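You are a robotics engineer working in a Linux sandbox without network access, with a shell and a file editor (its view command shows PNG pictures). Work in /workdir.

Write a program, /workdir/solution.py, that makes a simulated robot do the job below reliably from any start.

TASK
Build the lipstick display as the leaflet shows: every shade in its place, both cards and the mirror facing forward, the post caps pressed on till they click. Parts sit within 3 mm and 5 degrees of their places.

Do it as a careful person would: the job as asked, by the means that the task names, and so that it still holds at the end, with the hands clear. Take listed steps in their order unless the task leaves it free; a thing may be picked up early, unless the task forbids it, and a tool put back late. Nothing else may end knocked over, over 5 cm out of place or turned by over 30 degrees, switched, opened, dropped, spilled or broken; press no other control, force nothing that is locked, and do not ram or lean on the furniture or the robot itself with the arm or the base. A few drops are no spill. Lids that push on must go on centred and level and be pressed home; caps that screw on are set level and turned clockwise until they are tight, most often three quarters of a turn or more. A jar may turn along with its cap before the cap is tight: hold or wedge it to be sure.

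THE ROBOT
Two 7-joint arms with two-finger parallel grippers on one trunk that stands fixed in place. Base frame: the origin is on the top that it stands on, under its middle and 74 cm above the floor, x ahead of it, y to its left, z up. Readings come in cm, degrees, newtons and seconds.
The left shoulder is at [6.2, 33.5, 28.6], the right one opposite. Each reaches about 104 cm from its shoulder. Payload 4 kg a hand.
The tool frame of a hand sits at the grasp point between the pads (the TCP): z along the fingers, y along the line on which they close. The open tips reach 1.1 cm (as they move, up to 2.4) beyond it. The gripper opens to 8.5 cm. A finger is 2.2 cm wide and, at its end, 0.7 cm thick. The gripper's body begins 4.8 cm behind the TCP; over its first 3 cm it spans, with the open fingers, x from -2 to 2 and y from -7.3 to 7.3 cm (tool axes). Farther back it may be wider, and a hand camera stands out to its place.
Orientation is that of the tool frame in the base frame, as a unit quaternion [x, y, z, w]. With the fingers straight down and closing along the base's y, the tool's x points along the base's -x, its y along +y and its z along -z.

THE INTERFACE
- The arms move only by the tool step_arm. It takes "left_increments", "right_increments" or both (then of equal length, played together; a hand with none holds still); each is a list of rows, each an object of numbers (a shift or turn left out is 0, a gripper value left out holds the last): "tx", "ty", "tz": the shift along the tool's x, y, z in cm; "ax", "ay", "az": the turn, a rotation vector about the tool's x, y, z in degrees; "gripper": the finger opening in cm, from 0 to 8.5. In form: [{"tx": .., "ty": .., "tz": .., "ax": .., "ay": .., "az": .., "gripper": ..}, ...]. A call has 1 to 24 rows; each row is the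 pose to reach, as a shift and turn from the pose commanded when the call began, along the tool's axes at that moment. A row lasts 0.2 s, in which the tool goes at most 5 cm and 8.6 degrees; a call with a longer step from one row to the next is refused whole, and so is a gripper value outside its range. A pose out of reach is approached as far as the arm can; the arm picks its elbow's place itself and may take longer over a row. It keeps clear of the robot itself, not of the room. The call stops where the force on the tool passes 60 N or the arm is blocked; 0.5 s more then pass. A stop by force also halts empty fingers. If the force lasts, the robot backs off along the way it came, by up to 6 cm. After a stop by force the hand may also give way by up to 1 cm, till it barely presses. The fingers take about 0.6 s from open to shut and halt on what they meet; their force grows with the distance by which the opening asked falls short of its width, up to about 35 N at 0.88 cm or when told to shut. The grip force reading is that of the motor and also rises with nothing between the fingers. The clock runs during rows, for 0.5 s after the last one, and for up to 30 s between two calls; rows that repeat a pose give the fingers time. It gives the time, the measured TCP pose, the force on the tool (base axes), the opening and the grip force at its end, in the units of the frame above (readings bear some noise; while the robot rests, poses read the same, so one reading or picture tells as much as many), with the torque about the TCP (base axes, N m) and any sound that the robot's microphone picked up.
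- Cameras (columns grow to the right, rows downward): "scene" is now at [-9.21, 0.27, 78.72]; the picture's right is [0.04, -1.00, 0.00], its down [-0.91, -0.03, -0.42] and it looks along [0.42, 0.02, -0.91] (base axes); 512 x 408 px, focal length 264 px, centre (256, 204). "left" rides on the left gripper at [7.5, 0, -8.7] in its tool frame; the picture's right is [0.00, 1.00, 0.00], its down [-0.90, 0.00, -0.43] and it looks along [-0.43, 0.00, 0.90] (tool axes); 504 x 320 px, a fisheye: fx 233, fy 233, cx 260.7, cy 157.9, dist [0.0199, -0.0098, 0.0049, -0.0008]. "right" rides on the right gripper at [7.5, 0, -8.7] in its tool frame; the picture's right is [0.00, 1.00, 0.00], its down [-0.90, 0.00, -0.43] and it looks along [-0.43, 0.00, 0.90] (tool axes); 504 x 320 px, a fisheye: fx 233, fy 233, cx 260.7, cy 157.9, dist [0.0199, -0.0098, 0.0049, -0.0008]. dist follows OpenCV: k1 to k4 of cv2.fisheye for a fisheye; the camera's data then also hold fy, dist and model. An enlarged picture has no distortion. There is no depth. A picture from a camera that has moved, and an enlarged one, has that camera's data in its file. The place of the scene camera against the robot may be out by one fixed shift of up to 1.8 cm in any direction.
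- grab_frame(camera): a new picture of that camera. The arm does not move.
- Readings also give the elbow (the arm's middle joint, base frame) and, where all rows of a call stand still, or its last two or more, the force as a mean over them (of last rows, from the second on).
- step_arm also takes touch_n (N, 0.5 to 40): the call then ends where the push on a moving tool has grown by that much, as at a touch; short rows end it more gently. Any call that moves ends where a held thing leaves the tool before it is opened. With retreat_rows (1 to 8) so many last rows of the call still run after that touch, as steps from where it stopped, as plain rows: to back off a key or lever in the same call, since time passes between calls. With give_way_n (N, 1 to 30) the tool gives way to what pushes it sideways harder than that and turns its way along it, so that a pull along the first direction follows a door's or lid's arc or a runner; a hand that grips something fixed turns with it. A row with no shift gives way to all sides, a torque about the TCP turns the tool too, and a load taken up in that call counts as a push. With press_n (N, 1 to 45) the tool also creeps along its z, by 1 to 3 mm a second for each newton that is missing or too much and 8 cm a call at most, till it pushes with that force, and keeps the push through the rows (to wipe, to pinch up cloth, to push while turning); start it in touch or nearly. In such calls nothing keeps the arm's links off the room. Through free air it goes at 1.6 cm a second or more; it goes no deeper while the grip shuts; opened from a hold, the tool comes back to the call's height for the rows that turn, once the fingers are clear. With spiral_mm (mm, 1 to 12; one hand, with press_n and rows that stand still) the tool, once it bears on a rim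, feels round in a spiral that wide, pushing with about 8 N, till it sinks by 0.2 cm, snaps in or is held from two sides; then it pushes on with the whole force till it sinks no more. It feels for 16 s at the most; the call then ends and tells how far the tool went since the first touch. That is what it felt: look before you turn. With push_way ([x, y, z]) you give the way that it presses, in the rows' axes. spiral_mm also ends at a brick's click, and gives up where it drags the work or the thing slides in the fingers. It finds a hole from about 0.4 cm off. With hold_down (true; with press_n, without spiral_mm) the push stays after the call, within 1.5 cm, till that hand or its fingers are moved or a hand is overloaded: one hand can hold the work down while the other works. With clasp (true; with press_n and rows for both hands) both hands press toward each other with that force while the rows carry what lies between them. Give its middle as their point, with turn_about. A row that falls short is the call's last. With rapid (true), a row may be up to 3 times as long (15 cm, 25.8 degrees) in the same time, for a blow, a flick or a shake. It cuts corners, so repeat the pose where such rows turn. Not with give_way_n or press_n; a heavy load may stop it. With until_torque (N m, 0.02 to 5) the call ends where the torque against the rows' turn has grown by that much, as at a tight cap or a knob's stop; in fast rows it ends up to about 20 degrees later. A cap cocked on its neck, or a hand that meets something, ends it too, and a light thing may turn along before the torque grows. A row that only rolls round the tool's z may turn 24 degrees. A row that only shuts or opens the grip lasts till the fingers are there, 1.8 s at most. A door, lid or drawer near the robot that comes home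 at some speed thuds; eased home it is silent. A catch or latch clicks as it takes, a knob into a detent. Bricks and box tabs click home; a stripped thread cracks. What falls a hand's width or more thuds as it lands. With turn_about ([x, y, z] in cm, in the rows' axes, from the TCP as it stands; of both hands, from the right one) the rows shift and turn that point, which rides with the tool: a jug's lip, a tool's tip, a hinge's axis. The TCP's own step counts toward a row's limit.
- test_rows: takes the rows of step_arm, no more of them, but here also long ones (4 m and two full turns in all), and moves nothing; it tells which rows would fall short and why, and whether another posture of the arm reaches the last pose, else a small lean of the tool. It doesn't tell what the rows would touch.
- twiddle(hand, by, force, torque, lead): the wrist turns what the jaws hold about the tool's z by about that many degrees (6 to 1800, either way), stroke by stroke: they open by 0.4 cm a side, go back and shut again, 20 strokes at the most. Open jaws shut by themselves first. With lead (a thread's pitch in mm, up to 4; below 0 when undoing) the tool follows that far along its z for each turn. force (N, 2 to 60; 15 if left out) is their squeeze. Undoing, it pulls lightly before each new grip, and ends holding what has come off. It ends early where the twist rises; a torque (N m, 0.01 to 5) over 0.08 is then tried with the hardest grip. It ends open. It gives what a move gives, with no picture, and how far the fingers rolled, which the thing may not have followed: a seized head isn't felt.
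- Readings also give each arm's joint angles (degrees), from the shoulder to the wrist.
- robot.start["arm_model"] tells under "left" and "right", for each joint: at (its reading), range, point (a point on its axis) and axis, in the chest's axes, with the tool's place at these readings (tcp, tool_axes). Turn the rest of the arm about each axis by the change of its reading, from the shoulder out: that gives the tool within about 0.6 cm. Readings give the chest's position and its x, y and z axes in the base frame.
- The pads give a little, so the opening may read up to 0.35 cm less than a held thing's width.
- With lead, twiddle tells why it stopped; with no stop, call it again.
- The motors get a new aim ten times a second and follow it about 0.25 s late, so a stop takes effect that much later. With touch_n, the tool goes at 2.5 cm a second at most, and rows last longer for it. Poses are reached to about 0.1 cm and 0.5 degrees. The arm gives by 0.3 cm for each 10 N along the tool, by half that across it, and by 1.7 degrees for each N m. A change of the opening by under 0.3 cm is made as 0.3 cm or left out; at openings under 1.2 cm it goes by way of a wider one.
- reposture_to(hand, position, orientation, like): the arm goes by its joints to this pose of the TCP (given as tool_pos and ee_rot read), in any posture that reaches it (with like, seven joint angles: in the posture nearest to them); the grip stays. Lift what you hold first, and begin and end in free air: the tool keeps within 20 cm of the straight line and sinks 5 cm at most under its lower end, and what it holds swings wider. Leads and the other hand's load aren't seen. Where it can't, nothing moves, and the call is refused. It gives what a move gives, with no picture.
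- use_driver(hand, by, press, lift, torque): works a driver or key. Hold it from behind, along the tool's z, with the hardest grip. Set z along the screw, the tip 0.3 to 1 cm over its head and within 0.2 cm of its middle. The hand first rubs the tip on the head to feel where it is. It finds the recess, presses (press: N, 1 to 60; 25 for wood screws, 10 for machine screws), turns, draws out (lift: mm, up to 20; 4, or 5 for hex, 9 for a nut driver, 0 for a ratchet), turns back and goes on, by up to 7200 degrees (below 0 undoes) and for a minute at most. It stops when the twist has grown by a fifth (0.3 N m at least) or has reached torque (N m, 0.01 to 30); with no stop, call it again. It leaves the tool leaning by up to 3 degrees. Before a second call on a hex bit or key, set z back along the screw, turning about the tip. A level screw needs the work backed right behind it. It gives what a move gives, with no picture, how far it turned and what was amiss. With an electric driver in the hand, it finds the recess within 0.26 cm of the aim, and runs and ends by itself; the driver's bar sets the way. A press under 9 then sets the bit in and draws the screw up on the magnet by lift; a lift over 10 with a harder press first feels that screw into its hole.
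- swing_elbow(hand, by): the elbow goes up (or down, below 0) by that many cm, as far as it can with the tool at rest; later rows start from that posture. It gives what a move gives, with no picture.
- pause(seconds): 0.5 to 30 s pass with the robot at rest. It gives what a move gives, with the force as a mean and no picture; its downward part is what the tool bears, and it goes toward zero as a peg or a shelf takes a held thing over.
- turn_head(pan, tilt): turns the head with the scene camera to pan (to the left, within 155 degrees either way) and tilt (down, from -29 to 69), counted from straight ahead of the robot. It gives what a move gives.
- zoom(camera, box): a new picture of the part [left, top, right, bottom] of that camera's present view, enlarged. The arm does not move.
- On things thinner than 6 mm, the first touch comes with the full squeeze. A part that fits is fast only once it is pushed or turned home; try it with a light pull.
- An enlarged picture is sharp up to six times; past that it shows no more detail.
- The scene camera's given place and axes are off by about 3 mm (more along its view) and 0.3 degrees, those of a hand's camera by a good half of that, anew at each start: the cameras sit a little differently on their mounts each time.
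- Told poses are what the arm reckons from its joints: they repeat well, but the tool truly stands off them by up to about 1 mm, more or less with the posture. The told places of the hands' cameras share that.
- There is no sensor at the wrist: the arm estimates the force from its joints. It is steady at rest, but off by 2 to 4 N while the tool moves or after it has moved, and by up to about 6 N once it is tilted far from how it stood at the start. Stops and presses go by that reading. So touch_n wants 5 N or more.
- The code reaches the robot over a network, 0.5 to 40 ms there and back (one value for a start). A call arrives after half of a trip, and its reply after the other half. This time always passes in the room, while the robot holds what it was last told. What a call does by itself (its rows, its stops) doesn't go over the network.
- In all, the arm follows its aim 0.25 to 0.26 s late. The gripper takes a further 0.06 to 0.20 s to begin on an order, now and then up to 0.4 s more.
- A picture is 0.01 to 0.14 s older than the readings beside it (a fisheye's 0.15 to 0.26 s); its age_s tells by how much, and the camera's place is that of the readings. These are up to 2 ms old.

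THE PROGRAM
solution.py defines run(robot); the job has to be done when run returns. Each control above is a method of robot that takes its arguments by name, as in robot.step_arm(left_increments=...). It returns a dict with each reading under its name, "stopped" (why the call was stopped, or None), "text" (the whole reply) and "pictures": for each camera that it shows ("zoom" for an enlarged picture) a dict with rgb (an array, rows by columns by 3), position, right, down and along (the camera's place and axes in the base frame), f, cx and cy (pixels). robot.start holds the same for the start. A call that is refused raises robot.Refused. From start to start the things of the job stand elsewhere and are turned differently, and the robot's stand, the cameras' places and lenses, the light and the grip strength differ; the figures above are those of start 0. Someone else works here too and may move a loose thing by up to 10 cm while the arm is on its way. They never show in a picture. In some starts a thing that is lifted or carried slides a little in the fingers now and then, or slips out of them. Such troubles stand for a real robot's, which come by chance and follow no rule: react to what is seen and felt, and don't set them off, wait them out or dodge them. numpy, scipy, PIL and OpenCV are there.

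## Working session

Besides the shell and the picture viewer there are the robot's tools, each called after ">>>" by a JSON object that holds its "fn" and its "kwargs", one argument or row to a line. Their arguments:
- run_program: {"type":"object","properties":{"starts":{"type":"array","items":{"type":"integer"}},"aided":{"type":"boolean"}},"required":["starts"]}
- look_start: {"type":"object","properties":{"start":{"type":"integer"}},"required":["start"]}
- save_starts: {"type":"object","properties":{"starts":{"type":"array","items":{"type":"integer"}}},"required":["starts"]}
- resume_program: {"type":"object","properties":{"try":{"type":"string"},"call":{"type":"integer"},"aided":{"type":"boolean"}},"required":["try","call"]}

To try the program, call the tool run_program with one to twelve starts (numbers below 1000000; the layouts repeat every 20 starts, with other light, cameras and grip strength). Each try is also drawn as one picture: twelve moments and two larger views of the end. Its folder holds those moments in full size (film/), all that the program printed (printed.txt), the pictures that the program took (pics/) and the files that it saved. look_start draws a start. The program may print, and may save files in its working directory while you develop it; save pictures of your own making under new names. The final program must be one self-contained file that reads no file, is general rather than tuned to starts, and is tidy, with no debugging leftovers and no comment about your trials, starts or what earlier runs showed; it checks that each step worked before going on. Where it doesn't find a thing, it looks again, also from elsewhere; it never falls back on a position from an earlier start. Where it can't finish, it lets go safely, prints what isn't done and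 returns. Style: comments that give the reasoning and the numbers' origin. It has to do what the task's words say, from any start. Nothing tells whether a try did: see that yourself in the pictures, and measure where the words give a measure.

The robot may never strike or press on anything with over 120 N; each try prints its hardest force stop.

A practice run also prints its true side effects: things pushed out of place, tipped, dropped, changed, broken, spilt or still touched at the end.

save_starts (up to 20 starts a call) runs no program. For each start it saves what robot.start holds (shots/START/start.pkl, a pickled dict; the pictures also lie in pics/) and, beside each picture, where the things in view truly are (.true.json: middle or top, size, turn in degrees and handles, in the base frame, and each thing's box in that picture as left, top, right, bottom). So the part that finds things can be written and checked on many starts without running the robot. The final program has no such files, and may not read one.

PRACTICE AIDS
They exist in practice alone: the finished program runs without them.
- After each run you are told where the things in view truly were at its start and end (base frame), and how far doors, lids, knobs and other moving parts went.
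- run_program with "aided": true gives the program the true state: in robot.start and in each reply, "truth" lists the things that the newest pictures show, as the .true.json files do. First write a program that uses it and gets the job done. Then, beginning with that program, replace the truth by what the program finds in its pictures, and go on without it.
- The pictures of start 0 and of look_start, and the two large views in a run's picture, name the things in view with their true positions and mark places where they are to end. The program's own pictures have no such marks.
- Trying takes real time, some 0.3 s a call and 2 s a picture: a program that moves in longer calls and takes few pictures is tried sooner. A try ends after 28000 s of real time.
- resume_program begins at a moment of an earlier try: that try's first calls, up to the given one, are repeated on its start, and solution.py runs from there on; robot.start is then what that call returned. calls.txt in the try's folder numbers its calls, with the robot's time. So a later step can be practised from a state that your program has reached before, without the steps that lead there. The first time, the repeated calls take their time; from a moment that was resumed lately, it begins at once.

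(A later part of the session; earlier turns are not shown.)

```bash
cd /workdir; cat src/g_search.py src/h_plan.py
```

```text
# ---------------------------------------------------------------------------------------------------------------------
# Searching the table by colour
# ---------------------------------------------------------------------------------------------------------------------

TABLE_LOW, TABLE_HIGH = (-14, -72), (74, 76)


def table_colour(view):
    """The bare table's colour in a view: that of the lighter ones among its nearly grey pixels."""
    rgb = view.rgb[::6, ::6].reshape(-1, 3) + 4.0
    red, blue = np.log(rgb[:, 0] / rgb[:, 1]), np.log(rgb[:, 2] / rgb[:, 1])
    grey = rgb[(np.abs(red) < 0.25) & (np.abs(blue + 0.08) < 0.28)]
    grey = grey if len(grey) > 50 else rgb
    low, high = np.percentile(grey[:, 1], (50, 90))
    return np.median(grey[(grey[:, 1] >= low) & (grey[:, 1] <= high)], axis=0) - 4


def likeness(view, colour):
    """How well each pixel fits a colour, from 0 to 1. Light and gloss change a colour's hue least."""
    if colour not in view.likenesses:
        rgb = cv2.GaussianBlur((view.rgb / table_colour(view)).astype(np.float32), (0, 0), 0.7)
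        light = rgb.max(-1) + 0.02
        tint = (rgb[..., ::2] - rgb[..., 1:2]) / light[..., None]
        if colour == "dark":
            misfit = (light / 0.25) ** 2 + (norm(tint) * light / 0.05) ** 2
        elif colour == "bare":
            misfit = (np.log(light / 0.95) / 0.2) ** 2 + (norm(tint) / 0.04) ** 2
        elif colour == "tinted":
            misfit = (0.3 / (norm(tint) + 1e-3)) ** 2
        elif colour == "speckled":
            blur = 0.3 * view.focal / view.eye[2]       # the wands' tips are 0.3 cm thick
            spread = cv2.GaussianBlur(np.abs(light - cv2.GaussianBlur(light, (0, 0), blur)), (0, 0), blur)
            misfit = (0.16 / (spread + 1e-3)) ** 2 + (norm(cv2.GaussianBlur(tint, (0, 0), blur)) / 0.1) ** 2
        else:
            model = np.array(COLOURS[colour])
            aim = (model[::2] - model[1]) / model.max()
            strength, hue = norm(aim), unit(aim)
            misfit = ((tint @ hue - strength) / (0.02 + 0.15 * strength)) ** 2 + (np.log(light / model.max()) / 0.2) ** 2 \
                + (tint @ (hue[1], -hue[0]) / (0.07 if colour in ("gold", "wood") else 0.03)) ** 2
        view.likenesses[colour] = (255 / (1 + (misfit / 4) ** 2)).astype(np.uint8)       # bytes, to save memory
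    return view.likenesses[colour] / np.float32(255)


def agreement(thing, frame, views):
    """How well the views show the colours that tell a thing's ends, sides or shade apart; 1 if it has none."""
    result = 1.0
    for patch in thing.tells:
        points, shown = carry(frame, patch.points), []
        for view in views:
            pixels = view.pixels(points)
            seen = view.holds(pixels) & ~np.any([solid.hides(points, view.eye) for solid in placed(thing.solids, frame)], 0)
            shown += list(sample(likeness(view, patch.colour), pixels[None])[0, seen])
        if shown:
            result *= np.mean(shown) if patch.wanted else 1 - np.mean(shown)
    return result


class Chart:
    """What several views show of the table at a given height, laid over one another."""
    CELL = 0.2
    PLANE = 1.5     # about the middle of a lying thing

    def __init__(self, views, low=TABLE_LOW, high=TABLE_HIGH):
        self.views, self.low, self.layers = views, low, {}
        self.shape = tuple(np.rint(np.subtract(high, low) / self.CELL).astype(int) + 1)
        self.places = low + self.CELL * np.stack(np.indices(self.shape), -1)

    def spread(self, view, image, height=PLANE):
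        """An image in the view's pixels, as it falls on the cells at this height."""
        lens = np.array([[view.focal, 0, view.middle[0]], [0, view.focal, view.middle[1]], [0, 0, 1]])
        cells = np.array([[0, self.CELL, self.low[0]], [self.CELL, 0, self.low[1]], [0, 0, height], [0, 0, 1]])
        return cv2.warpPerspective(image, lens @ inverse(view.camera)[:3] @ cells, self.shape[::-1],
                                   flags=cv2.INTER_LINEAR | cv2.WARP_INVERSE_MAP)

    def layer(self, colour, height):
        if (colour, height) not in self.layers:
            total = sum(self.spread(view, np.dstack([likeness(view, colour) * view.weight, view.weight]), height)
                        for view in self.views)
            self.layers[colour, height] = total[..., 0] / (total[..., 1] + 0.05)
        return self.layers[colour, height]

    def score(self, patches, stance):
        """For each cell, how well a thing that stood there, turned like stance, would explain the colours."""
        result = np.ones(self.shape, np.float32)
        for patch in patches:
            mean = np.zeros(self.shape, np.float32)
            for x, y, z in carry(stance, patch.points):
                step = np.array([[1, 0, y / self.CELL], [0, 1, x / self.CELL]])
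                mean += cv2.warpAffine(self.layer(patch.colour, round(z * 5) / 5), step, self.shape[::-1],
                                       flags=cv2.INTER_NEAREST | cv2.WARP_INVERSE_MAP) / len(patch.points)
            result *= mean if patch.wanted else 1 - mean
        return np.maximum(result, 0) ** (1 / sum(patch.wanted for patch in patches))

    def search(self, patches, stances, taken=(), count=1):
        """Scores and poses for the likeliest places outside the solids that are taken."""
        scores = np.array([self.score(patches, stance) for stance in stances])
        best, found = scores.max(0), []
        while len(found) < count and best.max() > 0:
            cell = np.unravel_index(best.argmax(), self.shape)
            if all(solid.gaps(np.r_[self.places[cell], 1]) > 0.5 for solid in taken):
                found.append((float(best[cell]), shift(*self.places[cell]) @ stances[scores[:, cell[0], cell[1]].argmax()]))
            best[norm(self.places - self.places[cell]) < 2] = 0
        return found

    def slopes(self, view):
        """A view's slope in each cell as a complex number. Its angle is doubled, so that an edge counts the same
        whichever side is the lighter one."""
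        down, across = np.gradient(self.spread(view, view.smooth), axis=(0, 1))
        squares = ((down + 1j * across) ** 2).sum(-1)
        return squares / np.sqrt(np.abs(squares) + 1e-6)

    def changes(self, earlier, known):
        """Places, the largest first, where most views show edges that are neither in the earlier views from the same
        stations nor within the known solids."""
        total, weights, five = 0, 0.1, np.ones((5, 5))
        for view, old in zip(self.views, earlier):
            weight = self.spread(view, view.weight * view.beside(known))
            weight *= cv2.erode(weight * self.spread(old, old.weight), five) > 0
            now, before = np.abs(self.slopes(view)), cv2.dilate(np.abs(self.slopes(old)), np.ones((3, 3)))
            total += weight * cv2.dilate(np.float32(now > 2 * view.grain + 1.3 * before) * (weight > 0), five)
            weights += weight
        _, _, stats, middles = cv2.connectedComponentsWithStats(cv2.dilate(np.uint8(total > weights / 2), five))
        areas = stats[1:, cv2.CC_STAT_AREA] * self.CELL ** 2      # a cap, the smallest part, makes 18 square cm
        return [self.low + self.CELL * middles[1 + i, ::-1] for i in np.argsort(-areas) if areas[i] > 6]


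def scan(solids, stances, views, spot, known):
    """For each stance: how well the solids' edges can lie on those of the views within 4 cm of the spot, and where."""
    chart, reach = Chart(views, spot - 20, spot + 20), int(4 / Chart.CELL)
    scores = np.zeros((len(stances), 2 * reach + 1, 2 * reach + 1), np.float32)
    for view in views:
        free = cv2.erode(chart.spread(view, view.weight * view.beside(known)), np.ones((3, 3))) > 0
        slopes = chart.slopes(view)
        slopes *= free * np.abs(slopes) / (np.abs(slopes) ** 2 + (3 * view.grain) ** 2)
        field = cv2.GaussianBlur(np.float32(np.dstack([slopes.real, slopes.imag, free])), (0, 0), 0.6)
        windows = np.lib.stride_tricks.sliding_window_view(field, scores.shape[1:], (0, 1))
        for score, stance in zip(scores, stances):
            frame = shift(*spot) @ stance
            points, ways = map(np.vstack, zip(*(solid.edges(view.eye) for solid in placed(solids, frame) if solid.sharp)))
            rays = np.array([points, points + 0.01 * ways]) - view.eye
            starts, ends = view.eye[:2] + rays[..., :2] * (Chart.PLANE - view.eye[2]) / rays[..., 2:]
            across = -((ends - starts) @ (100, 100j)) ** 2
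            rows, columns = np.clip(np.rint((starts - chart.low) / Chart.CELL).astype(int) - reach, 0, len(windows) - 1).T
            # An edge that should show and does not counts against the stance.
            score += np.tensordot(np.float32([across.real, across.imag, -0.3 * np.abs(across)]).T, windows[rows, columns])
    cells = [np.array(np.unravel_index(score.argmax(), score.shape)) for score in scores]
    return [(float(score.max()), shift(*spot + (cell - reach) * Chart.CELL) @ stance)
            for score, cell, stance in zip(scores, cells, stances)]


# ---------------------------------------------------------------------------------------------------------------------
# Choosing arm, grasp and way
# ---------------------------------------------------------------------------------------------------------------------

LET_GO = 0.6        # the fingers open by this much more than a thing's width to let go of it
ROOMY, TIGHT = (2.0,), (1.3, 0.7)       # the room to keep round hand and load on the way
OVER_PARTS = 9.5    # whatever travels stays above this height: the tallest loose part is 7.8 cm


def cloud_of(things):
    """Points on the things' surfaces, sorted by y so that those near a place are quickly cut out."""
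    points = np.vstack([carry(thing.pose, thing.skin) for thing in things if thing.pose is not None])
    return np.asfortranarray(points[np.argsort(points[:, 1])])


def lowest(solids, hand):
    rows = hand[2] @ np.array([solid.frame for solid in solids])
    return np.min(rows[:, 3] - (np.abs(rows[:, :3]) * [solid.half for solid in solids]).sum(1))


def clearance(solids, hand, cloud, enough=1.0):
    """The gap between solids that ride on the hand and the cloud's points, or enough if it is wider."""
    if lowest(solids, hand) < 0.1:
        return -1.0
    frames = hand @ np.array([solid.frame for solid in solids])
    extents = np.einsum("nij,nj->ni", np.abs(frames[:, :3, :3]), [solid.half for solid in solids]) + enough
    lows, highs = frames[:, :3, 3] - extents, frames[:, :3, 3] + extents

    def within(points, low, high):
        x, _, z = (points := points[slice(*np.searchsorted(points[:, 1], (low[1], high[1])))]).T
        return points[(x > low[0]) & (x < high[0]) & (z > low[2]) & (z < high[2])]

    cloud = within(cloud, lows.min(0), highs.max(0))
    for solid, low, high in zip(solids, lows, highs) if len(cloud) else ():
        near = within(cloud, low, high)
        if len(near) and enough > 0:
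            enough = min(enough, solid.gaps(carry(inverse(hand), near)).min())
    return enough


def strain(arm, hand, opening, cloud, limit=np.inf):
    """How awkward a pose is for an arm, by its posture and the room around the hand; infinite if over the limit."""
    if hand[2, 2] > -0.4:       # leaning by over 65 degrees, the wrist would come near the table
        return np.inf
    cost = norm(hand[:2, 3] - arm.shoulder[:2]) / 50 + 2 * max(FOLDED + 2 - norm(wrist_of(hand) - arm.shoulder), 0) \
        + max(14 - arm.headroom(hand), 0) / 2
    for rise in (0, 4, 8):
        wrist_turn = arm.wrist_turn(shift(z=rise) @ hand) if cost < limit else None
        if wrist_turn is None or abs(wrist_turn) > 165:
            return np.inf
        cost += (wrist_turn / 350) ** 2
    gap = 1.0
    for rise in (0, 3, 6):
        gap = clearance(hand_solids(opening), shift(z=rise) @ hand, cloud, gap)
        if gap < 0.12 or cost + 6 * (1 - gap) ** 2 > limit:
            return np.inf
    return cost + 6 * (1 - gap) ** 2


@dataclass
class Plan:
    arm: Arm
    grasp: Grasp
    spin: np.ndarray        # the thing's turn about its own axis that the grasp counts from
    opening: float
    place: np.ndarray       # where the thing, so turned, is to be let go
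    cost: float


def plan_move(arms, thing, start, places, cloud, barred):
    """The least awkward way to take a thing at start and bring it to one of the places, or None. barred lists arms with
    poses that they have turned out not to reach."""
    def rate(hand, opening, limit):
        if any(other is arm and norm((wrist_of(hand) - wrist_of(bad))[:2]) < 3 for other, bad in barred):
            return np.inf
        return strain(arm, hand, opening, cloud, limit)

    best = Plan(None, None, None, 0, None, np.inf)
    for grasp, arm in itertools.product(thing.low_grasps if lies(start) else thing.grasps, arms):
        put, goal = best.cost - grasp.cost - 0.4, None      # no way of taking it costs less than 0.4
        for place in places if put > 0 else ():
            cost = rate(place @ grasp.hand, min(grasp.width + LET_GO, WIDE), put)
            put, goal = (cost, place) if cost < put else (put, goal)
        for (extra, toll), spin in itertools.product(((2.0, 0), (1.1, 1.0)), thing.spins() if goal is not None else ()):
            cost, opening = grasp.cost + put + toll, min(grasp.width + extra, WIDE)
            cost += rate(start @ spin @ grasp.hand, opening, best.cost - cost)
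            if cost < best.cost:
                best = Plan(arm, grasp, spin, opening, goal, cost)
    return best if best.arm else None


def arch(arm, start, goal, solids, cloud, room):
    """Straight up and round the shoulder to a pose over the goal, as low as leaves this room all round; or None."""
    def raised(hand, height, most=np.inf):
        return shift(z=min(max(height - hand[2, 3], 0), arm.headroom(hand), most)) @ hand

    def free(hand, room=room):
        return clearance(solids, hand, cloud, room + 0.1) > room

    for height in range(int(min(start[2, 3], goal[2, 3])), 48):
        first, last = raised(start, height), raised(goal, height)
        if any(high[2, 3] > low[2, 3] + GROOVE + 0.5 and not free(high, 0.1) for low, high in ((start, first), (goal, last))):
            break       # what is met past the depth of the deepest hole overhangs the way up
        if lowest(solids, last) > OVER_PARTS and free(last) and free(first):
            way = arm.swing(first, last)
            way = [raised(hand, height, 3 * min(i + 1, len(way) - 1 - i)) for i, hand in enumerate(way)]
            if all(arm.wrist_turn(hand) is not None and lowest(solids, hand) > OVER_PARTS and free(hand) for hand in way):
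                return [first] + way
    return None


def sidestep(arm, hand, solids, cloud, length):
    """For a pose that may be hemmed in: a rise over the parts and the level step that gains most room; or None."""
    if not length:
        return []
    over = shift(z=max(OVER_PARTS + 0.5 - lowest(solids, hand), 0)) @ hand
    steps = [shift(*step) @ over for step in circle(length, 0)]
    steps = [step for step in steps if all(
        arm.wrist_turn(frame) is not None and clearance(solids, frame, cloud) > 0.1
        for frame in (between(over, step, share) for share in np.linspace(0, 1, length // 2 + 1)))]
    rooms = [min(clearance(solids, shift(z=z) @ step, cloud, 8) for z in (0, 8)) for step in steps]
    return [over, steps[np.argmax(rooms)]] if steps else None


def ways(arm, start, goal, solids, cloud, rooms):
    """Lists of poses that lead from start to a pose over the goal, the roomiest and plainest first."""
    outs, backs = (lru_cache(partial(sidestep, arm, hand, solids, cloud)) for hand in (start, goal))
    for room, out, back in itertools.product(rooms, (0, 8, 16), (0, 8, 16)):
        if outs(out) is not None and backs(back) is not None:
            way = arch(arm, ([start] + outs(out))[-1], ([goal] + backs(back))[-1], solids, cloud, room)
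            if way:
                yield outs(out) + way + backs(back)[::-1]
```

```bash
cd /workdir; cat src/i_scene.py
```

```text
# ---------------------------------------------------------------------------------------------------------------------
# The robot in its scene: travelling and looking
# ---------------------------------------------------------------------------------------------------------------------

SURVEY_HEIGHT = 36.0
CARRY_STEP = 1.0    # 5 cm/s: a post that is dropped at over 12 cm/s has the energy to topple
SEEN = 0.4          # a thing that is in view shows 0.6 to 0.9 of its edges


def nearest(views, frame):
    """The three views that show a place from nearest."""
    place = frame[:3, 3]
    return sorted((view for view in views if view.holds(view.pixels(place))), key=lambda view: norm(view.eye - place))[:3]


def best_of(fits):
    return max(fits, key=lambda result: result[1])


def level(frame):
    """The upright frame at the same place."""
    return shift(*frame[:3, 3])


def facing_robot(thing, frame):
    """Of the turns that give a standing thing the same shape, the one with its face nearest to the robot."""
    yaw = yaw_of(frame)
    return frame @ turn(z=wrap(yaw, thing.period) - yaw) if thing.period and not lies(frame) else frame


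@dataclass
class Hold:
    arm: Arm
    thing: Thing
    grip: np.ndarray        # the thing's pose in the tool frame
    width: float
    rests: list             # where it was taken from, and where else it may come to rest if it slips out

    @property
    def pose(self):
        return self.arm.pose @ self.grip

    def hand_at(self, frame):
        return frame @ inverse(self.grip)


class Scene:
    def __init__(self, robot):
        self.arms = [Arm(robot, side) for side in ("left", "right")]
        self.base, self.rack, self.leaflet = base(), rack(), leaflet()
        self.posts, self.mirror = [post(), post()], mirror()
        self.header, self.strip = card("header card", 21.7, HEADER_HEIGHT, 2.6), card("shade strip", 21.6, 3.8, 1.3)
        self.riser, self.pot, self.caps = riser(), pot(), [cap(), cap()]
        self.glosses = [gloss(shade) for shade in GLOSS_SHADES]
        self.lipsticks = [lipstick(shade) for shade in LIPSTICK_SHADES]
        self.racked = [*self.posts, self.mirror, self.header, self.strip]
        self.loose = [self.riser, *self.glosses, *self.lipsticks, self.pot, *self.caps]
        self.body = robot_body(self.arms)
        self.things = [self.body, self.base, self.rack, self.leaflet, *self.racked, *self.loose]
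        self.working = None     # the arm that is not parked
        self.hold = None
        self.done = set()       # the parts that are in their places
        self.first_views = []   # those of the survey
        self.bare = None        # how much each cell of the table looked bare in the survey
        self.table = None       # an outline that is known to lie on the table
        self.barred = {ROOMY: [], TIGHT: []}        # arms with poses that they have turned out not to reach

    def cloud(self, *without):
        return cloud_of(thing for thing in self.things if thing not in without)

    def screens(self, *without):
        return [solid for thing in self.things if thing.pose is not None and thing not in without
                for solid in placed(thing.solids, thing.pose)]

    def engage(self, arm):
        """Only one arm is over the table at a time."""
        if self.working not in (None, arm):
            self.park(self.working)
        self.working = arm

    def can_go(self, arm, stops, solids, cloud, rooms=ROOMY):
        """Whether roomy ways lead from stop to stop, and the robot itself finds them within reach."""
        route = [arm.pose]
        for stop in stops:
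            way = next(ways(arm, route[-1], stop, solids, cloud, rooms), None)
            if way is None:
                return False
            route += way + [stop]
        self.engage(arm)
        return arm.reaches(route[1:])

    def move(self, arm, way, **options):
        """A move through free air: nothing may stop it."""
        stopped = arm.follow(way, **options)
        self.check_hold()
        if stopped:
            raise Trouble(f"the {arm.side} arm was stopped: {stopped}")

    def check_hold(self):
        if self.hold and self.hold.arm.width < self.hold.width - 0.2:
            hold, self.hold = self.hold, None
            below = [frame for frame in hold.rests if norm((frame - hold.pose)[:2, 3]) < 3]
            raise Lost(f"the {hold.thing.name} has slipped out of the fingers",
                       *below or [shift(z=-hold.pose[2, 3]) @ hold.pose])

    def travel(self, arm, goal, opening=None):
        """Goes up, across and down to the goal, on a way that the robot has found within reach beforehand."""
        self.engage(arm)
        load = placed(self.hold.thing.solids, self.hold.grip) if self.hold else []
        solids = hand_solids(round(max(opening or 0, arm.width), 1)) + load
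        choices = itertools.islice(ways(arm, arm.pose, goal, solids, self.cloud(), ROOMY + TIGHT), 8)
        way = next((way for way in choices if arm.reaches(way + [goal])), None)
        for barred in self.barred.values():     # till it has arrived
            barred.append((arm, goal))
        if way is None:
            raise Trouble(f"the {arm.side} arm finds no free way")
        self.move(arm, way[:1])
        self.move(arm, way[1:], step=CARRY_STEP if self.hold else 4.0, grip=opening)
        arm.raise_elbow()
        self.move(arm, [way[-1], goal], step=2.5)
        for barred in self.barred.values():
            barred.pop()
        arm.rest()

    def go_to_any(self, hands, opening):
        """Brings a hand to the one of these poses that is easiest to get to; tells whether there was one."""
        cloud = self.cloud()
        choices = [(strain(arm, hand, opening, cloud) + 3 * (arm is not self.working)
                    + norm(turn_of(inverse(arm.pose) @ hand)) / 180, arm, hand) for arm in self.arms for hand in hands]
        for cost, arm, hand in sorted(choices, key=lambda choice: choice[0])[:6]:
            if cost < 8 and self.can_go(arm, [hand], hand_solids(opening), cloud):
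                self.travel(arm, hand, opening)
                return True
        return False

    def park(self, arm):
        """Out to the side, so far that the elbow leans away from the other arm."""
        self.travel(arm, shift(4, 72 * arm.sign, SURVEY_HEIGHT) @ fingers_down(-90 * arm.sign), WIDE)
        self.working = None

    def sweep(self, arm):
        """Views of this arm's half of the table."""
        self.travel(arm, shift(2, 57 * arm.sign, SURVEY_HEIGHT) @ fingers_down(-90 * arm.sign), WIDE)
        views = arm.look_round()
        for x, y in ((28, 60), (28, 44), (28, 28), (28, 12), (28, -4), (10, 12)):
            self.travel(arm, shift(x, y * arm.sign, SURVEY_HEIGHT) @ fingers_down(90 * arm.sign), WIDE)
            views += arm.look_round()
        return views

    def survey(self):
        for arm in self.arms:
            self.move(arm, [shift(z=SURVEY_HEIGHT - arm.pose[2, 3]) @ arm.pose])
        self.park(self.arms[1])
        views = {arm: self.sweep(arm) for arm in self.arms}
        chart = Chart(sum(views.values(), []))
        for thing, reach in ((self.base, 6), (self.rack, 6), (self.leaflet, 30)):
            score, thing.pose = chart.search(thing.patches, [turn(z=yaw) for yaw in range(-reach, reach + 1, 2)])[0]
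            if score < 0.4:
                raise Trouble(f"the {thing.name} is not to be seen")
        self.fill_rack()
        for arm in self.arms[::-1]:
            self.calibrate(arm, views[arm], arm is self.arms[-1])
        self.first_views = views = sum(views.values(), [])
        self.rack.pose, _ = fit(self.rack.solids, self.rack.pose, views, (0.8, 0.8, 0, 0, 0, 3))
        self.fill_rack()
        chart = Chart(views)
        for thing in self.loose:
            guesses = chart.search(thing.patches, thing.stances(), self.taken(thing), 3)
            found, quality = self.likeliest(thing, guesses, views)
            thing.pose = facing_robot(thing, found) if quality > SEEN else None
        self.bare = chart.layer("bare", 0)
        # The floor may have the table's colour, but whatever lies between the things' feet is table.
        feet = self.cloud()
        self.table = cv2.convexHull(feet[feet[:, 2] < 1, :2].astype(np.float32))

    def fill_rack(self):
        for thing, place in zip(self.racked, RACK_PLACES):
            thing.pose = self.rack.pose @ shift(*place, RACK_FLOOR)

    def calibrate(self, arm, survey, first):
        """Finds how the camera sits on the hand, from views of the base with the hand turned all ways."""
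        views, solids = [], self.base.solids
        self.engage(arm)
        for yaw, height in itertools.product(QUARTERS, (20, 32)):
            hand = self.base.pose @ shift(z=height) @ fingers_down(yaw) @ shift(x=height / 5 - 6)
            if strain(arm, hand, WIDE, self.cloud()) < 4 and clearance(hand_solids(WIDE), hand, self.cloud(), 2.5) > 2.2 \
                    and self.can_go(arm, [hand], hand_solids(WIDE), self.cloud(), ROOMY + TIGHT):
                self.travel(arm, hand, WIDE)
                views.append(arm.look(carry(self.base.pose, lattice((-8.5, 8.5), (-14, 14), [BASE_TOP]))))
        views += [view for view in survey if view.holds(view.pixels(self.base.pose[:3, 3]), -100)]
        seen = []
        for view in views:
            own, _ = fit(solids, self.base.pose, [view], (0.9, 0.9, 0, 0, 0, 1.5))
            own, quality = fit(solids, own, [view], (0.2, 0.2, 0.5, 0.3, 0.3, 0.3))
            if quality > 0.45:
                seen.append(Edges(view, solids, own, 0.2))
                seen[-1].match(own, 0.03)
        if len(seen) < 4:
            raise Trouble("the base is not seen well enough to check the cameras")
        start = self.base.pose

        def misses(x):
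            frame = moved(start, (*x[:2], 0, 0, 0, x[2]))
            return np.concatenate([edges.misses(frame, moved(edges.view.camera, x[3:])) for edges in seen])

        x = least_squares(misses, np.zeros(9), loss="soft_l1", f_scale=0.015).x
        found = moved(start, (*x[:2], 0, 0, 0, x[2]))
        if first:
            self.base.pose = found
        arm.offset = self.base.pose[:3, 3] - found[:3, 3]
        arm.mount = moved(arm.mount, x[3:])
        for view in survey:
            view.camera = shift(*arm.offset) @ moved(view.camera, x[3:])

    def taken(self, thing):
        """Where this thing cannot stand on the table, as something else is there."""
        others = [other for other in self.loose + self.racked if other is not thing and other.pose is not None]
        return [solid for other in others for solid in placed(other.solids[:1], other.pose)] + \
            placed([box(18, 33, -1, 30)], self.base.pose) + placed([box(11, 25, -1, 30)], self.rack.pose) + \
            placed([box(16, 42, -1, 30, x=8)], self.leaflet.pose) + \
            [drum(9, -1, 30, *arm.shoulder[:2]) for arm in self.arms] + [drum(9, -1, 30), box(18, 5, -1, 30, x=-2)]

    def settle(self, thing, guess, views, reach, twist, lift=0):
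        """The pose of a resting thing, which can only be off by a shift and a turn about the vertical. With a lift it
        may also be higher, and aslant if it lies."""
        way = guess[:3, np.argmax(thing.size)]
        frame = level(guess @ shift(*thing.middle)) @ turn(z=bearing_of(way) if abs(way[2]) < 0.9 else 0)
        twist = 0 if thing.period == 0 and abs(guess[2, 2]) > 0.99 else twist
        found, quality = fit(placed(thing.solids, inverse(frame) @ guess), frame, views,
                             (reach, reach, lift, 0, 10 * lift * (abs(way[2]) < 0.9), twist), self.screens(thing))
        return found @ inverse(frame) @ guess, quality

    def likeliest(self, thing, guesses, views):
        """Of guesses scored by colour, the one that its edges bear out best, and the share of them that is found."""
        best = 0.0, None, 0.0
        for score, guess in sorted(guesses, key=lambda guess: -guess[0]):
            if score > max(best[0], 0.15):
                found, quality = self.settle(thing, guess, nearest(views, guess), 0.6, 15 if thing.period == 90 else 6)
                best = max(best, (score * quality, found, quality), key=lambda result: result[0])
        return best[1:]

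    def look_at(self, arm, thing, frame, margin=0.6):
        return arm.look(carry(frame, thing.corners + margin * np.sign(thing.corners - thing.middle)))


# ---------------------------------------------------------------------------------------------------------------------
# Finding a thing again that has been moved or has fallen
# ---------------------------------------------------------------------------------------------------------------------

SURE = 0.55         # the share of edges from which on a thing is believed to be where nothing else vouches for it


def propped(thing, stance):
    """The stance on the table and on base or rack; a thing that lies may also have one end up on something."""
    way = stance[:3, np.argmax(thing.size)]
    frames = [stance, shift(z=BASE_TOP - 0.15) @ stance]
    for pitch in (10, -10, 22, -22, 36, -36) if abs(way[2]) < 0.5 and thing.size.max() > 5 else ():
        frame = turn(*pitch * cross(way, UP)) @ stance
        frames.append(shift(*-carry(frame, thing.middle)[:2], -carry(frame, thing.skin)[:, 2].min()) @ frame)
    return frames


class Finder(Scene):
    def circle_round(self, thing, spot):
        """Close views of a spot from three sides, slanting by about 20 degrees so that they tell heights."""
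        views, reach = [], thing.size.max() / 2 + 4
        for side in (0, 120, 240):
            cameras = [shift(*spot, 27) @ turn(z=side + aside) @ shift(x=-12) for aside in (0, 30, -30)]
            if self.go_to_any([camera @ fingers_down(yaw) @ shift(x=-CAMERA_MOUNT[0, 3])
                               for camera in cameras for yaw in (0, 40, -40, 80, -80)], WIDE):
                views.append(self.working.look(circle(reach, 1, *spot)))
        return views

    def parts_in_view(self, thing, margin):
        """The solids of the robot and of the other parts, grown by a margin for their shadows."""
        return [solid for other in [self.body] + self.racked + self.loose if other is not thing and other.pose is not None
                for solid in placed(other.solids, other.pose, margin)]

    def guesses(self, thing, spot, views):
        """The likeliest ways in which a thing may rest near a spot."""
        step = min(45 / thing.size.max(), 15)       # its ends move by 0.4 cm from one turn to the next
        stances = [frame for stance in thing.resting([(0, 0), *thing.sides[:2]], step) for frame in propped(thing, stance)]
        found = sorted(scan(thing.solids, stances, views, spot, self.parts_in_view(thing, 0.1)), key=lambda guess: -guess[0])
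        found = sorted(found[:60], key=lambda guess: -guess[0] * agreement(thing, guess[1], views))
        return [frame for _, frame in found[:8]]

    def identify(self, thing, frames, views):
        """Takes the pose near one of the frames that the views bear out, if there is one, and tells whether there is."""
        def best(frames):
            fits = [self.settle(thing, frame, views, 0.5, 6, 0.6) for frame in frames]
            return max(fits, key=lambda fit: agreement(thing, fit[0], views)
                       * max(support([*thing.solids, *thing.marks], fit[0], views, self.screens(thing)), 0))

        if len(views) < 2:
            return False
        found, quality = best(frames)
        if thing.marks:
            flips = [shift(*thing.middle) @ turn(y=flip) @ shift(*-thing.middle) for flip in (0, 180)[:1 + lies(found)]]
            found, quality = best([found @ flip @ turn(z=roll) for flip in flips for roll in QUARTERS])
        if quality > SURE and agreement(thing, found, views) > 0.03:
            thing.pose = found if thing.marks else facing_robot(thing, found)
            return True
        return False

    def find(self, thing):
        """Looks for a lost thing at its haunts, then wherever the table has changed, then wherever its colours show."""
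        if thing.haunts and self.identify(thing, thing.haunts, self.circle_round(thing, thing.haunts[0][:2, 3])):
            return
        chart = Chart([view for arm in self.arms for view in self.sweep(arm)])
        self.check_neighbours(chart.views)
        emptied = [solid for other, place in zip(self.racked, RACK_PLACES)
                   for solid in placed(other.solids, self.rack.pose @ shift(*place, RACK_FLOOR), 0.2)]
        spots = chart.changes(self.first_views, self.parts_in_view(thing, 0.8) + emptied)[:5]
        if thing.patches:
            spots += [frame[:2, 3] for _, frame in chart.search(thing.patches, thing.stances(), self.taken(thing), 3)]
        for spot in spots:
            views = self.circle_round(thing, spot)
            if self.identify(thing, self.guesses(thing, spot, views), views):
                return
        raise Trouble(f"the {thing.name} is nowhere to be seen")

    def check_neighbours(self, views):
        """A thing that falls may knock over others; those that the views miss at their places count as lost."""
        for thing in self.loose:
            if thing.pose is not None and thing not in self.done and len(near := nearest(views, thing.pose)) > 1:
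                if self.settle(thing, thing.pose, near, 0.5, 3)[1] < SEEN:
                    thing.pose, thing.haunts = None, (thing.pose,)
```

```bash
cd /workdir; cat src/j_handler.py
```

```text
# ---------------------------------------------------------------------------------------------------------------------
# Taking and placing
# ---------------------------------------------------------------------------------------------------------------------

# The holes leave 0.06 cm a side, about what a picture tells. A foot that lands on the rim is lifted and tried again at
# these offsets along and across the camera's view; along it, a picture tells least.
HOPS = sorted(itertools.product((0, 0.1, -0.1, 0.2, -0.2, 0.3, -0.3), (0, 0.07, -0.07, 0.14, -0.14)),
              key=lambda hop: norm(np.multiply(hop, (0.7, 1))))[:21]


def hovers(thing, hand, opening):
    """The heights over a grasp from which the hand looks at a thing: over all parts, just over this one, and round it."""
    tips = lowest(finger_solids(opening), hand)
    over_all, over_it = OVER_PARTS + 0.5 - tips, carry(thing.pose, thing.corners)[:, 2].max() + 1.5 - tips
    return [over_all, over_it, 0] if over_all > over_it + 2.5 else [max(over_all, over_it), 0]


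class Handler(Finder):
    def choose(self, thing, places):
        """A plan whose ways are free and that the robot itself finds within reach, or None. Tight ways come last."""
        cloud = self.cloud(thing)
        for rooms, barred in self.barred.items():
            for _ in range(12):
                if (plan := plan_move(self.arms, thing, thing.pose, places, cloud, barred)) is None:
                    break
                pick, put = thing.pose @ plan.spin @ plan.grasp.hand, plan.place @ plan.grasp.hand
                solids = hand_solids(plan.opening) + placed(thing.solids, inverse(plan.grasp.hand))
                if self.can_go(plan.arm, [pick, put], solids, cloud, rooms):
                    return plan
                barred.append((plan.arm, put if self.can_go(plan.arm, [pick], solids, cloud, rooms) else pick))
        return None

    def take(self, thing, plan):
        """Comes down on a thing in stages with a look at each, since it may be moved while the arm is on its way."""
        arm, grasp = plan.arm, plan.spin @ plan.grasp.hand
        rises = hovers(thing, thing.pose @ grasp, plan.opening)
        self.travel(arm, shift(z=rises[0]) @ thing.pose @ grasp, plan.opening)
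        for last, rise in zip([None] + rises, rises):
            if last:
                self.move(arm, [shift(z=last) @ thing.pose @ grasp])
                self.move(arm, [shift(z=rise) @ thing.pose @ grasp], step=0.5, touch_n=8)
                arm.rest()
            reach = 0.3 if last or thing not in self.loose else 0.7
            twist = 1 if thing not in self.loose else 3 if last or thing.period != 90 else 10
            found, quality = self.settle(thing, thing.pose, [self.look_at(arm, thing, thing.pose, 1.0)], reach, twist)
            if quality < SEEN:
                raise Lost(f"the {thing.name} is no longer where it was", thing.pose)
            thing.pose = found
        self.move(arm, [thing.pose @ grasp])
        arm.squeeze(0)
        arm.rest()
        width, view = arm.width, self.look_at(arm, thing, thing.pose)
        found, quality = self.settle(thing, thing.pose, [view], 0.15, 0)
        if abs(width - plan.grasp.width) > 0.2 or quality < SEEN:
            arm.squeeze(plan.opening)
            raise Lost(f"the fingers closed to {width:.1f} cm, not on the {thing.name}", thing.pose)
        self.hold = Hold(arm, thing, inverse(view.hand) @ found @ plan.spin, width, [found @ plan.spin])
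        thing.pose = None
        self.move(arm, [shift(z=3) @ arm.pose], step=0.6)

    def regard(self):
        """Looks how the held thing sits now: it can slide down between the pads and swing about them."""
        hold = self.hold
        self.check_hold()
        view, screens = self.look_at(hold.arm, hold.thing, hold.pose), self.screens()
        pads = level(view.hand @ shift(z=finger_reach(hold.width) - 0.9)) @ turn(z=yaw_of(view.hand))
        sits = inverse(pads) @ hold.pose
        solids = placed(hold.thing.solids, sits)
        slide, swing = hold.thing.slack
        reach = (0, 0.1, slide / 12, 0.3, swing / 10, 0.2)
        found, quality = fit(solids, pads, [view], reach, screens)
        if slide:
            slid, _ = fit(solids, pads, [view], (0, 0, slide, 0, swing, 0), screens)
            slid, better = fit(solids, slid, [view], reach, screens)
            if better > quality + 0.02:         # in doubt it has not moved
                found, quality = slid, better
        if quality > SEEN:
            hold.grip = inverse(view.hand) @ found @ sits

    def sight(self, place, depth, holders):
        """The place as this hand's camera sees it from here; each posture has its own error of up to 1 mm."""
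        if not holders:
            return place
        hold, frame = self.hold, level(place)
        foot = hold.thing.corners[:, :2].max(0)
        view = hold.arm.look(carry(place, lattice(*np.outer(foot + 4, (1, -1)), [depth])))
        solids = [solid for holder in holders for solid in placed(holder.solids, inverse(frame) @ holder.pose)]
        found, quality = fit(solids, frame, [view], (0.2, 0.2, 0, 0, 0, 0.2 * (foot.max() > 5)),
                             self.screens(*holders) + placed(hold.thing.solids, hold.pose))
        return found @ inverse(frame) @ place if quality > 0.5 else place

    def overhang(self):
        """How far along itself the held card's end is off. That end is the first step in colour along the top edge: it
        measures 4 or more in the smooth picture, and shade on the card stays under 1.3."""
        hold, steps = self.hold, np.arange(-1.5, 1.5, 0.02)
        view = self.look_at(hold.arm, hold.thing, hold.pose, 1.5)
        side, (_, end, top) = np.sign(carry(inverse(hold.pose), view.eye)[1]), hold.thing.corners.max(0)
        colours = sample(view.smooth, view.pixels(carry(hold.pose, lattice([0], side * (end + steps), [top])))[None])[0]
        slope = norm(colours[4:] - colours[:-4])
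        first = np.argmax(slope > 2)
        return side * steps[first + np.argmax(slope[first:first + 8]) + 2] if slope[first] > 2 else 0.0

    def level_out(self, rim, narrow):
        """Sets a card down beside its slot: that swings it level between the pads and tells its height. On the narrow
        tops of the posts one end may find no hold, which shows as a touch that comes late."""
        hold, arm, beside = self.hold, self.hold.arm, rim @ shift(x=-0.62)      # midway from groove to post's face
        self.move(arm, [hold.hand_at(shift(z=2.5) @ beside)])
        arm.touch(hold.hand_at(shift(z=-0.4 if narrow else -1.5) @ beside), 0.15, TOUCH + 2)
        arm.rest()
        self.check_hold()
        late = rim[2, 3] - hold.pose[2, 3]
        print(hold.thing.name, "levelled at", (inverse(beside) @ hold.pose)[:3, 3].round(2), round(self.overhang(), 2))
        if narrow and late > 0.17:
            raise Trouble(f"the {hold.thing.name} hangs askew")
        hold.grip = inverse(arm.pose) @ shift(z=late) @ hold.pose @ shift(y=self.overhang())
        self.move(arm, [shift(z=1) @ arm.pose], step=0.5)

    def sink(self, aim, depth):
        """Lowers the held thing from just over the rim till it touches; tells whether that is on the floor."""
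        hold, arm, narrow = self.hold, self.hold.arm, depth == GROOVE
        foot = hold.thing.corners[hold.thing.corners[:, 2] < 1]
        entered = depth - (1.5 if narrow else 0.6)
        for height, step, touch in ((entered, 0.1, TOUCH), (-0.6, 0.2, TOUCH), (-0.6, 0.1, 2 * TOUCH)):
            if arm.touch(hold.hand_at(shift(z=height) @ aim), step, touch) or height < 0 or arm.reply["stopped"]:
                arm.rest()
                self.regard()
                gap = carry(hold.pose, foot)[:, 2].max() - aim[2, 3]
                print(hold.thing.name, "foot at", (inverse(level(aim)) @ hold.pose)[:3, 3].round(2), round(gap, 2))
                if gap < 0.45 or gap > depth - 0.3:
                    return gap < 0.45
            elif narrow and abs(self.overhang()) > 0.1:     # it swings under 4 N, which is too little to feel
                raise Trouble(f"the {hold.thing.name} has caught with one end")
        return False

    def lower(self, place, depth, holders=()):
        """Brings the held thing down into a hole of this depth; returns where it then stands."""
        hold, arm = self.hold, self.hold.arm
        hold.rests += [place, shift(z=depth) @ place]
        self.travel(arm, hold.hand_at(shift(z=depth + 2.5) @ place))
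        self.regard()
        for hop in [(0, 0)] + HOPS:
            if not any(hold.thing.slack):
                self.level_out(shift(z=depth) @ self.sight(place, depth, holders), depth == GROOVE)
            self.move(arm, [hold.hand_at(shift(z=depth + 1) @ place)])
            arm.rest()
            self.regard()
            seen = self.sight(place, depth, holders)
            aim = shift(*carry(turn(z=yaw_of(arm.pose)), (*hop, 0))) @ seen
            for height in (0.7, 0.4):       # the second move makes up for what the first has missed
                self.move(arm, [hold.hand_at(shift(z=depth + height) @ aim)])
            if self.sink(aim, depth):
                return seen
            self.move(arm, [shift(z=max(place[2, 3] + depth + 2.5 - hold.pose[2, 3], 0.5)) @ arm.pose], step=0.6)
        raise Trouble(f"the {hold.thing.name} does not go in")

    def let_go(self, place, away=(0, 0, 1)):
        """Opens the fingers, draws back and checks that the thing rests at its place."""
        (arm, thing, width), self.hold = (self.hold.arm, self.hold.thing, self.hold.width), None
        thing.pose = place
        arm.squeeze(float(np.clip(width + LET_GO, 1.3, WIDE)))      # under 1.2 cm the fingers go by way of a wider opening
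        if thing is self.mirror and width > 1.2:        # held by its stem, it has its disc right over the fingers
            self.move(arm, [arm.pose @ shift(z=-1.5)], step=0.5)
        self.move(arm, [shift(*np.multiply(away, 7)) @ arm.pose], step=1.0)
        arm.rest()
        view = self.look_at(arm, thing, place)
        found, quality = self.settle(thing, place, [view], 0.25, 1)
        if quality < SEEN:
            raise Lost(f"the {thing.name} does not rest where it was let go", place)
        thing.pose = found
        return view

    def set_down(self, place):
        """Lowers the held thing till it touches a flat top, and lets it go."""
        hold, arm = self.hold, self.hold.arm
        hold.rests.append(place)
        self.travel(arm, hold.hand_at(shift(z=2.5) @ place))
        self.regard()
        self.move(arm, [hold.hand_at(shift(z=1) @ place)])
        if not arm.touch(hold.hand_at(shift(z=-1.5) @ place)):
            self.check_hold()
            raise Trouble(f"the {hold.thing.name} does not touch down")
        self.let_go(place)

    def free_spots(self, thing, stances):
        """Spot by spot, those midway between the arms first, the poses in which the thing has room on the bare table."""
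        def roomy(frame):
            cells = ((carry(frame, thing.skin)[:, :2] - TABLE_LOW) / Chart.CELL).astype(int)
            return all(cv2.pointPolygonTest(self.table, (x, y), True) > 2 for x, y, _ in carry(frame, thing.corners)) \
                and self.bare[tuple(cells.T)].mean() > 0.6 and clearance(thing.solids, shift(z=1) @ frame, cloud, 3.1) > 3

        cloud = self.cloud(thing)
        spots = itertools.product(range(12, 60, 5), range(-55, 60, 5))
        for x, y in sorted(spots, key=lambda spot: np.hypot(spot[0] - 24, spot[1])):
            if poses := list(filter(roomy, (shift(x, y) @ stance for stance in stances))):
                yield poses

    def stop_over(self, thing, stances, onward):
        """Sets a thing on a free spot in one of the stances, from where it can be brought on to one of the places
        that onward tells for that pose. Tells whether there was such a spot."""
        cloud = self.cloud(thing)
        for poses in itertools.islice(self.free_spots(thing, stances), 30):
            while plan := self.choose(thing, poses):
                if plan_move(self.arms, thing, plan.place, onward(plan.place), cloud, self.barred[ROOMY]):
                    self.take(thing, plan)
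                    self.set_down(plan.place)
                    return True
                poses = [frame for frame in poses if frame is not plan.place]
        return False

    def fetch(self, thing, place):
        """Takes a thing so that it can be brought to the place, and returns that as the grasp turns it. If no one
        grasp will do, it is first stood on a free spot; if it lies in a tight place, it is even first laid on one."""
        places, upright = [place @ spin for spin in thing.spins()], [turn(z=yaw) for yaw in range(0, 360, 30)]
        flat = thing.resting([side for side in thing.sides if side[0] == 90], 30)
        stand_up = partial(self.stop_over, thing, upright, lambda _: places)
        lay_out = partial(self.stop_over, thing, flat, lambda at: [shift(*at[:2, 3]) @ stance for stance in upright])
        # Standing it up first squares a thing and shows its sides, but the mirror's stem is rather thin to stand on.
        plan = None if thing.fallen and thing is not self.mirror else self.choose(thing, places)
        if plan is None and (thing in self.loose or thing.fallen):
            if stand_up() or thing.fallen and lay_out() and stand_up():
                if thing.marks:
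                    self.identify(thing, [thing.pose], self.circle_round(thing, thing.pose[:2, 3]))
                plan = self.choose(thing, places)
        if plan is None:
            raise Trouble(f"no arm can bring the {thing.name} to its place")
        self.take(thing, plan)
        return plan.place

    def put_back(self, thing):
        """Frees the hand: the held thing goes back to where it was taken from, or else onto a free spot."""
        home = self.hold.rests[0]
        in_rack = thing in self.racked and abs(home[2, 3] - RACK_FLOOR) < 0.2 and not lies(home)
        stance = shift(*-carry(home, thing.middle)[:2], -carry(home, thing.skin)[:, 2].min()) @ home
        spots = (poses[0] for poses in self.free_spots(thing, [stance]))
        for place in itertools.chain([home], itertools.islice(spots, 20)):
            try:
                return self.let_go(self.lower(home, RACK_TOP - RACK_FLOOR)) if in_rack and place is home else self.set_down(place)
            except Trouble:
                if not self.hold:
                    raise
        raise Trouble(f"the {thing.name} cannot be set down")
```

```bash
cd /workdir; cat src/k_job.py
```

```text
# ---------------------------------------------------------------------------------------------------------------------
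# The job
# ---------------------------------------------------------------------------------------------------------------------

ROUNDS = 5          # how often a part is tried


def stands_at(frame, place):
    return norm((frame - place)[:3, 3]) < 0.3 and tilt_of(frame) < 3


class Builder(Handler):
    @property
    def clicks(self):
        return sum(arm.clicks for arm in self.arms)

    def insert(self, thing, place, depth, holders):
        if not stands_at(thing.pose, place):        # one that slips out over its hole may drop in
            self.let_go(self.lower(self.fetch(thing, place), depth, holders))

    def into_base(self, thing, spot, yaw=0, rim=BASE_TOP):
        self.insert(thing, self.base.pose @ shift(*spot, FLOOR) @ turn(z=yaw), rim - FLOOR, [self.base])

    def into_riser(self, thing, hole):
        self.insert(thing, self.riser.pose @ shift(*hole, RISER_TOP - HOLE), HOLE, [self.riser])

    def slide_header(self, thing):
        left, right = (post.pose[:3, 3] for post in self.posts)
        middle = shift(*(left + right) / 2) @ turn(z=bearing_of(left - right) - 90)
        self.insert(thing, middle @ shift(z=POST_TOP - GROOVE), GROOVE, self.posts)

    def cap_post(self, thing, holder, clicks):
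        """Sets a cap on its peg and presses it with the shut fingertips till there are more clicks than before."""
        self.insert(thing, holder.pose @ shift(z=POST_TOP), PEG, [holder])
        over = level(thing.pose) @ shift(z=CAP_TOP + finger_reach(0) + 3)
        if not self.go_to_any([over @ fingers_down(yaw) for yaw in range(0, 360, 30)], 0.0):
            raise Trouble("no hand gets over the post cap")
        arm = self.working
        top = shift(z=-3) @ arm.pose
        self.move(arm, [shift(z=0.6) @ top])
        arm.touch(shift(z=-0.5) @ top)
        for force in (15, 25, 35, 45):
            if self.clicks == clicks:
                arm.press(force)
        self.move(arm, [shift(z=5) @ top], step=1.0)
        if self.clicks == clicks:
            raise Lost("the post cap did not click", thing.pose)

    def set_riser(self, thing):
        """The header card leaves no room for an upright hand over the riser's recess. So the riser goes in leaning
        forward, as deep as the recess takes it that way, and slides home when it is let go."""
        home = self.base.pose @ shift(*RISER_PLACE, FLOOR)
        if stands_at(thing.pose, home):
            return
        entry = self.base.pose @ shift(*RISER_PLACE, BASE_TOP) @ shift(x=-2.05) @ turn(y=-8.6) @ shift(2, 0, -0.85)
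        place = self.fetch(thing, entry)
        hold, arm = self.hold, self.hold.arm
        hold.rests += [home, place]
        self.travel(arm, hold.hand_at(shift(-0.5, 0, 2) @ place))
        self.regard()
        place = self.sight(place, 1, [self.base])
        self.move(arm, [hold.hand_at(shift(z=1.2) @ place)])
        arm.touch(hold.hand_at(place))
        view = self.let_go(home, (-0.2, 0, 1.2))
        found, _ = best_of(fit(thing.solids, frame, [view], (0.2, 0.1, 0.5, 2, 4, 0.3), self.screens(thing))
                           for frame in (thing.pose, entry))
        if not stands_at(found, home):
            thing.pose = found
            raise Trouble("the gloss riser has not slid home")

    def steps(self):
        """The leaflet's seven steps. Each gives its parts, each with how it goes in, and the parts that it rests on."""
        yield {post: partial(self.into_base, spot=spot, yaw=yaw, rim=SOCKET_TOP)
               for post, spot, yaw in zip(self.posts, SOCKETS, (0, 180))}, []
        yield {self.header: self.slide_header}, self.posts
        for cap, post in zip(self.caps, self.posts):
            yield {cap: partial(self.cap_post, holder=post, clicks=self.clicks)}, [self.header]
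        yield {self.riser: self.set_riser}, []
        yield {gloss: partial(self.into_riser, hole=hole) for gloss, hole in zip(self.glosses, RISER_HOLES)}, [self.riser]
        for parts in (zip((self.mirror, self.strip, self.pot), (MIRROR_PLACE, STRIP_PLACE, POT_PLACE)),
                      zip(self.lipsticks, RINGS)):
            yield {thing: partial(self.into_base, spot=spot) for thing, spot in parts}, []

    def works(self, task, thing):
        """Runs a task on a part. If it goes wrong, that is told and the hand rises clear."""
        try:
            task(thing)
            return True
        except Trouble as trouble:
            print(f"Trouble: {trouble}.")
            if isinstance(trouble, Lost):
                thing.pose, thing.haunts = None, trouble.haunts
            if (arm := self.working) and arm.pose[2, 3] < 2 * OVER_PARTS:
                arm.follow([shift(z=np.clip(arm.headroom(arm.pose), 0, 5)) @ arm.pose], step=1.0)
            return False

    def attempt(self, thing, action):
        """Tries to put in one part. After a failure the hand is freed, and lost parts are looked for at once, lest the
        hand knock them over."""
        known = [other for other in self.loose if other is not thing and other.pose is not None]
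        if thing.pose is not None and self.works(action, thing):
            self.done.add(thing)
        if self.hold and not self.works(self.put_back, thing) and self.hold:
            raise Trouble("the hand cannot be freed")
        for other in [thing] + known:
            if other.pose is None:
                self.works(self.find, other)

    def build(self):
        """Works through the steps; within one, a part that fails waits till the others are out of its way. What is
        still left at the end is tried again, as the table is clear by then."""
        self.survey()
        for parts, supports in itertools.chain(self.steps(), self.steps()):
            barred = {thing: {ROOMY: [], TIGHT: []} for thing in parts}
            for _, thing in itertools.product(range(ROUNDS), parts):
                if thing not in self.done and self.done.issuperset(supports):
                    self.barred = barred[thing]
                    self.attempt(thing, parts[thing])
        self.engage(None)


def run(robot):
    builder = Builder(robot)
    try:
        builder.build()
    except Trouble as trouble:
        print(f"Trouble: {trouble}.")
    missing = [thing.name for thing in builder.racked + builder.loose if thing not in builder.done]
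    print(f"Not done: {', '.join(missing)}." if missing else "The display is built.")
```

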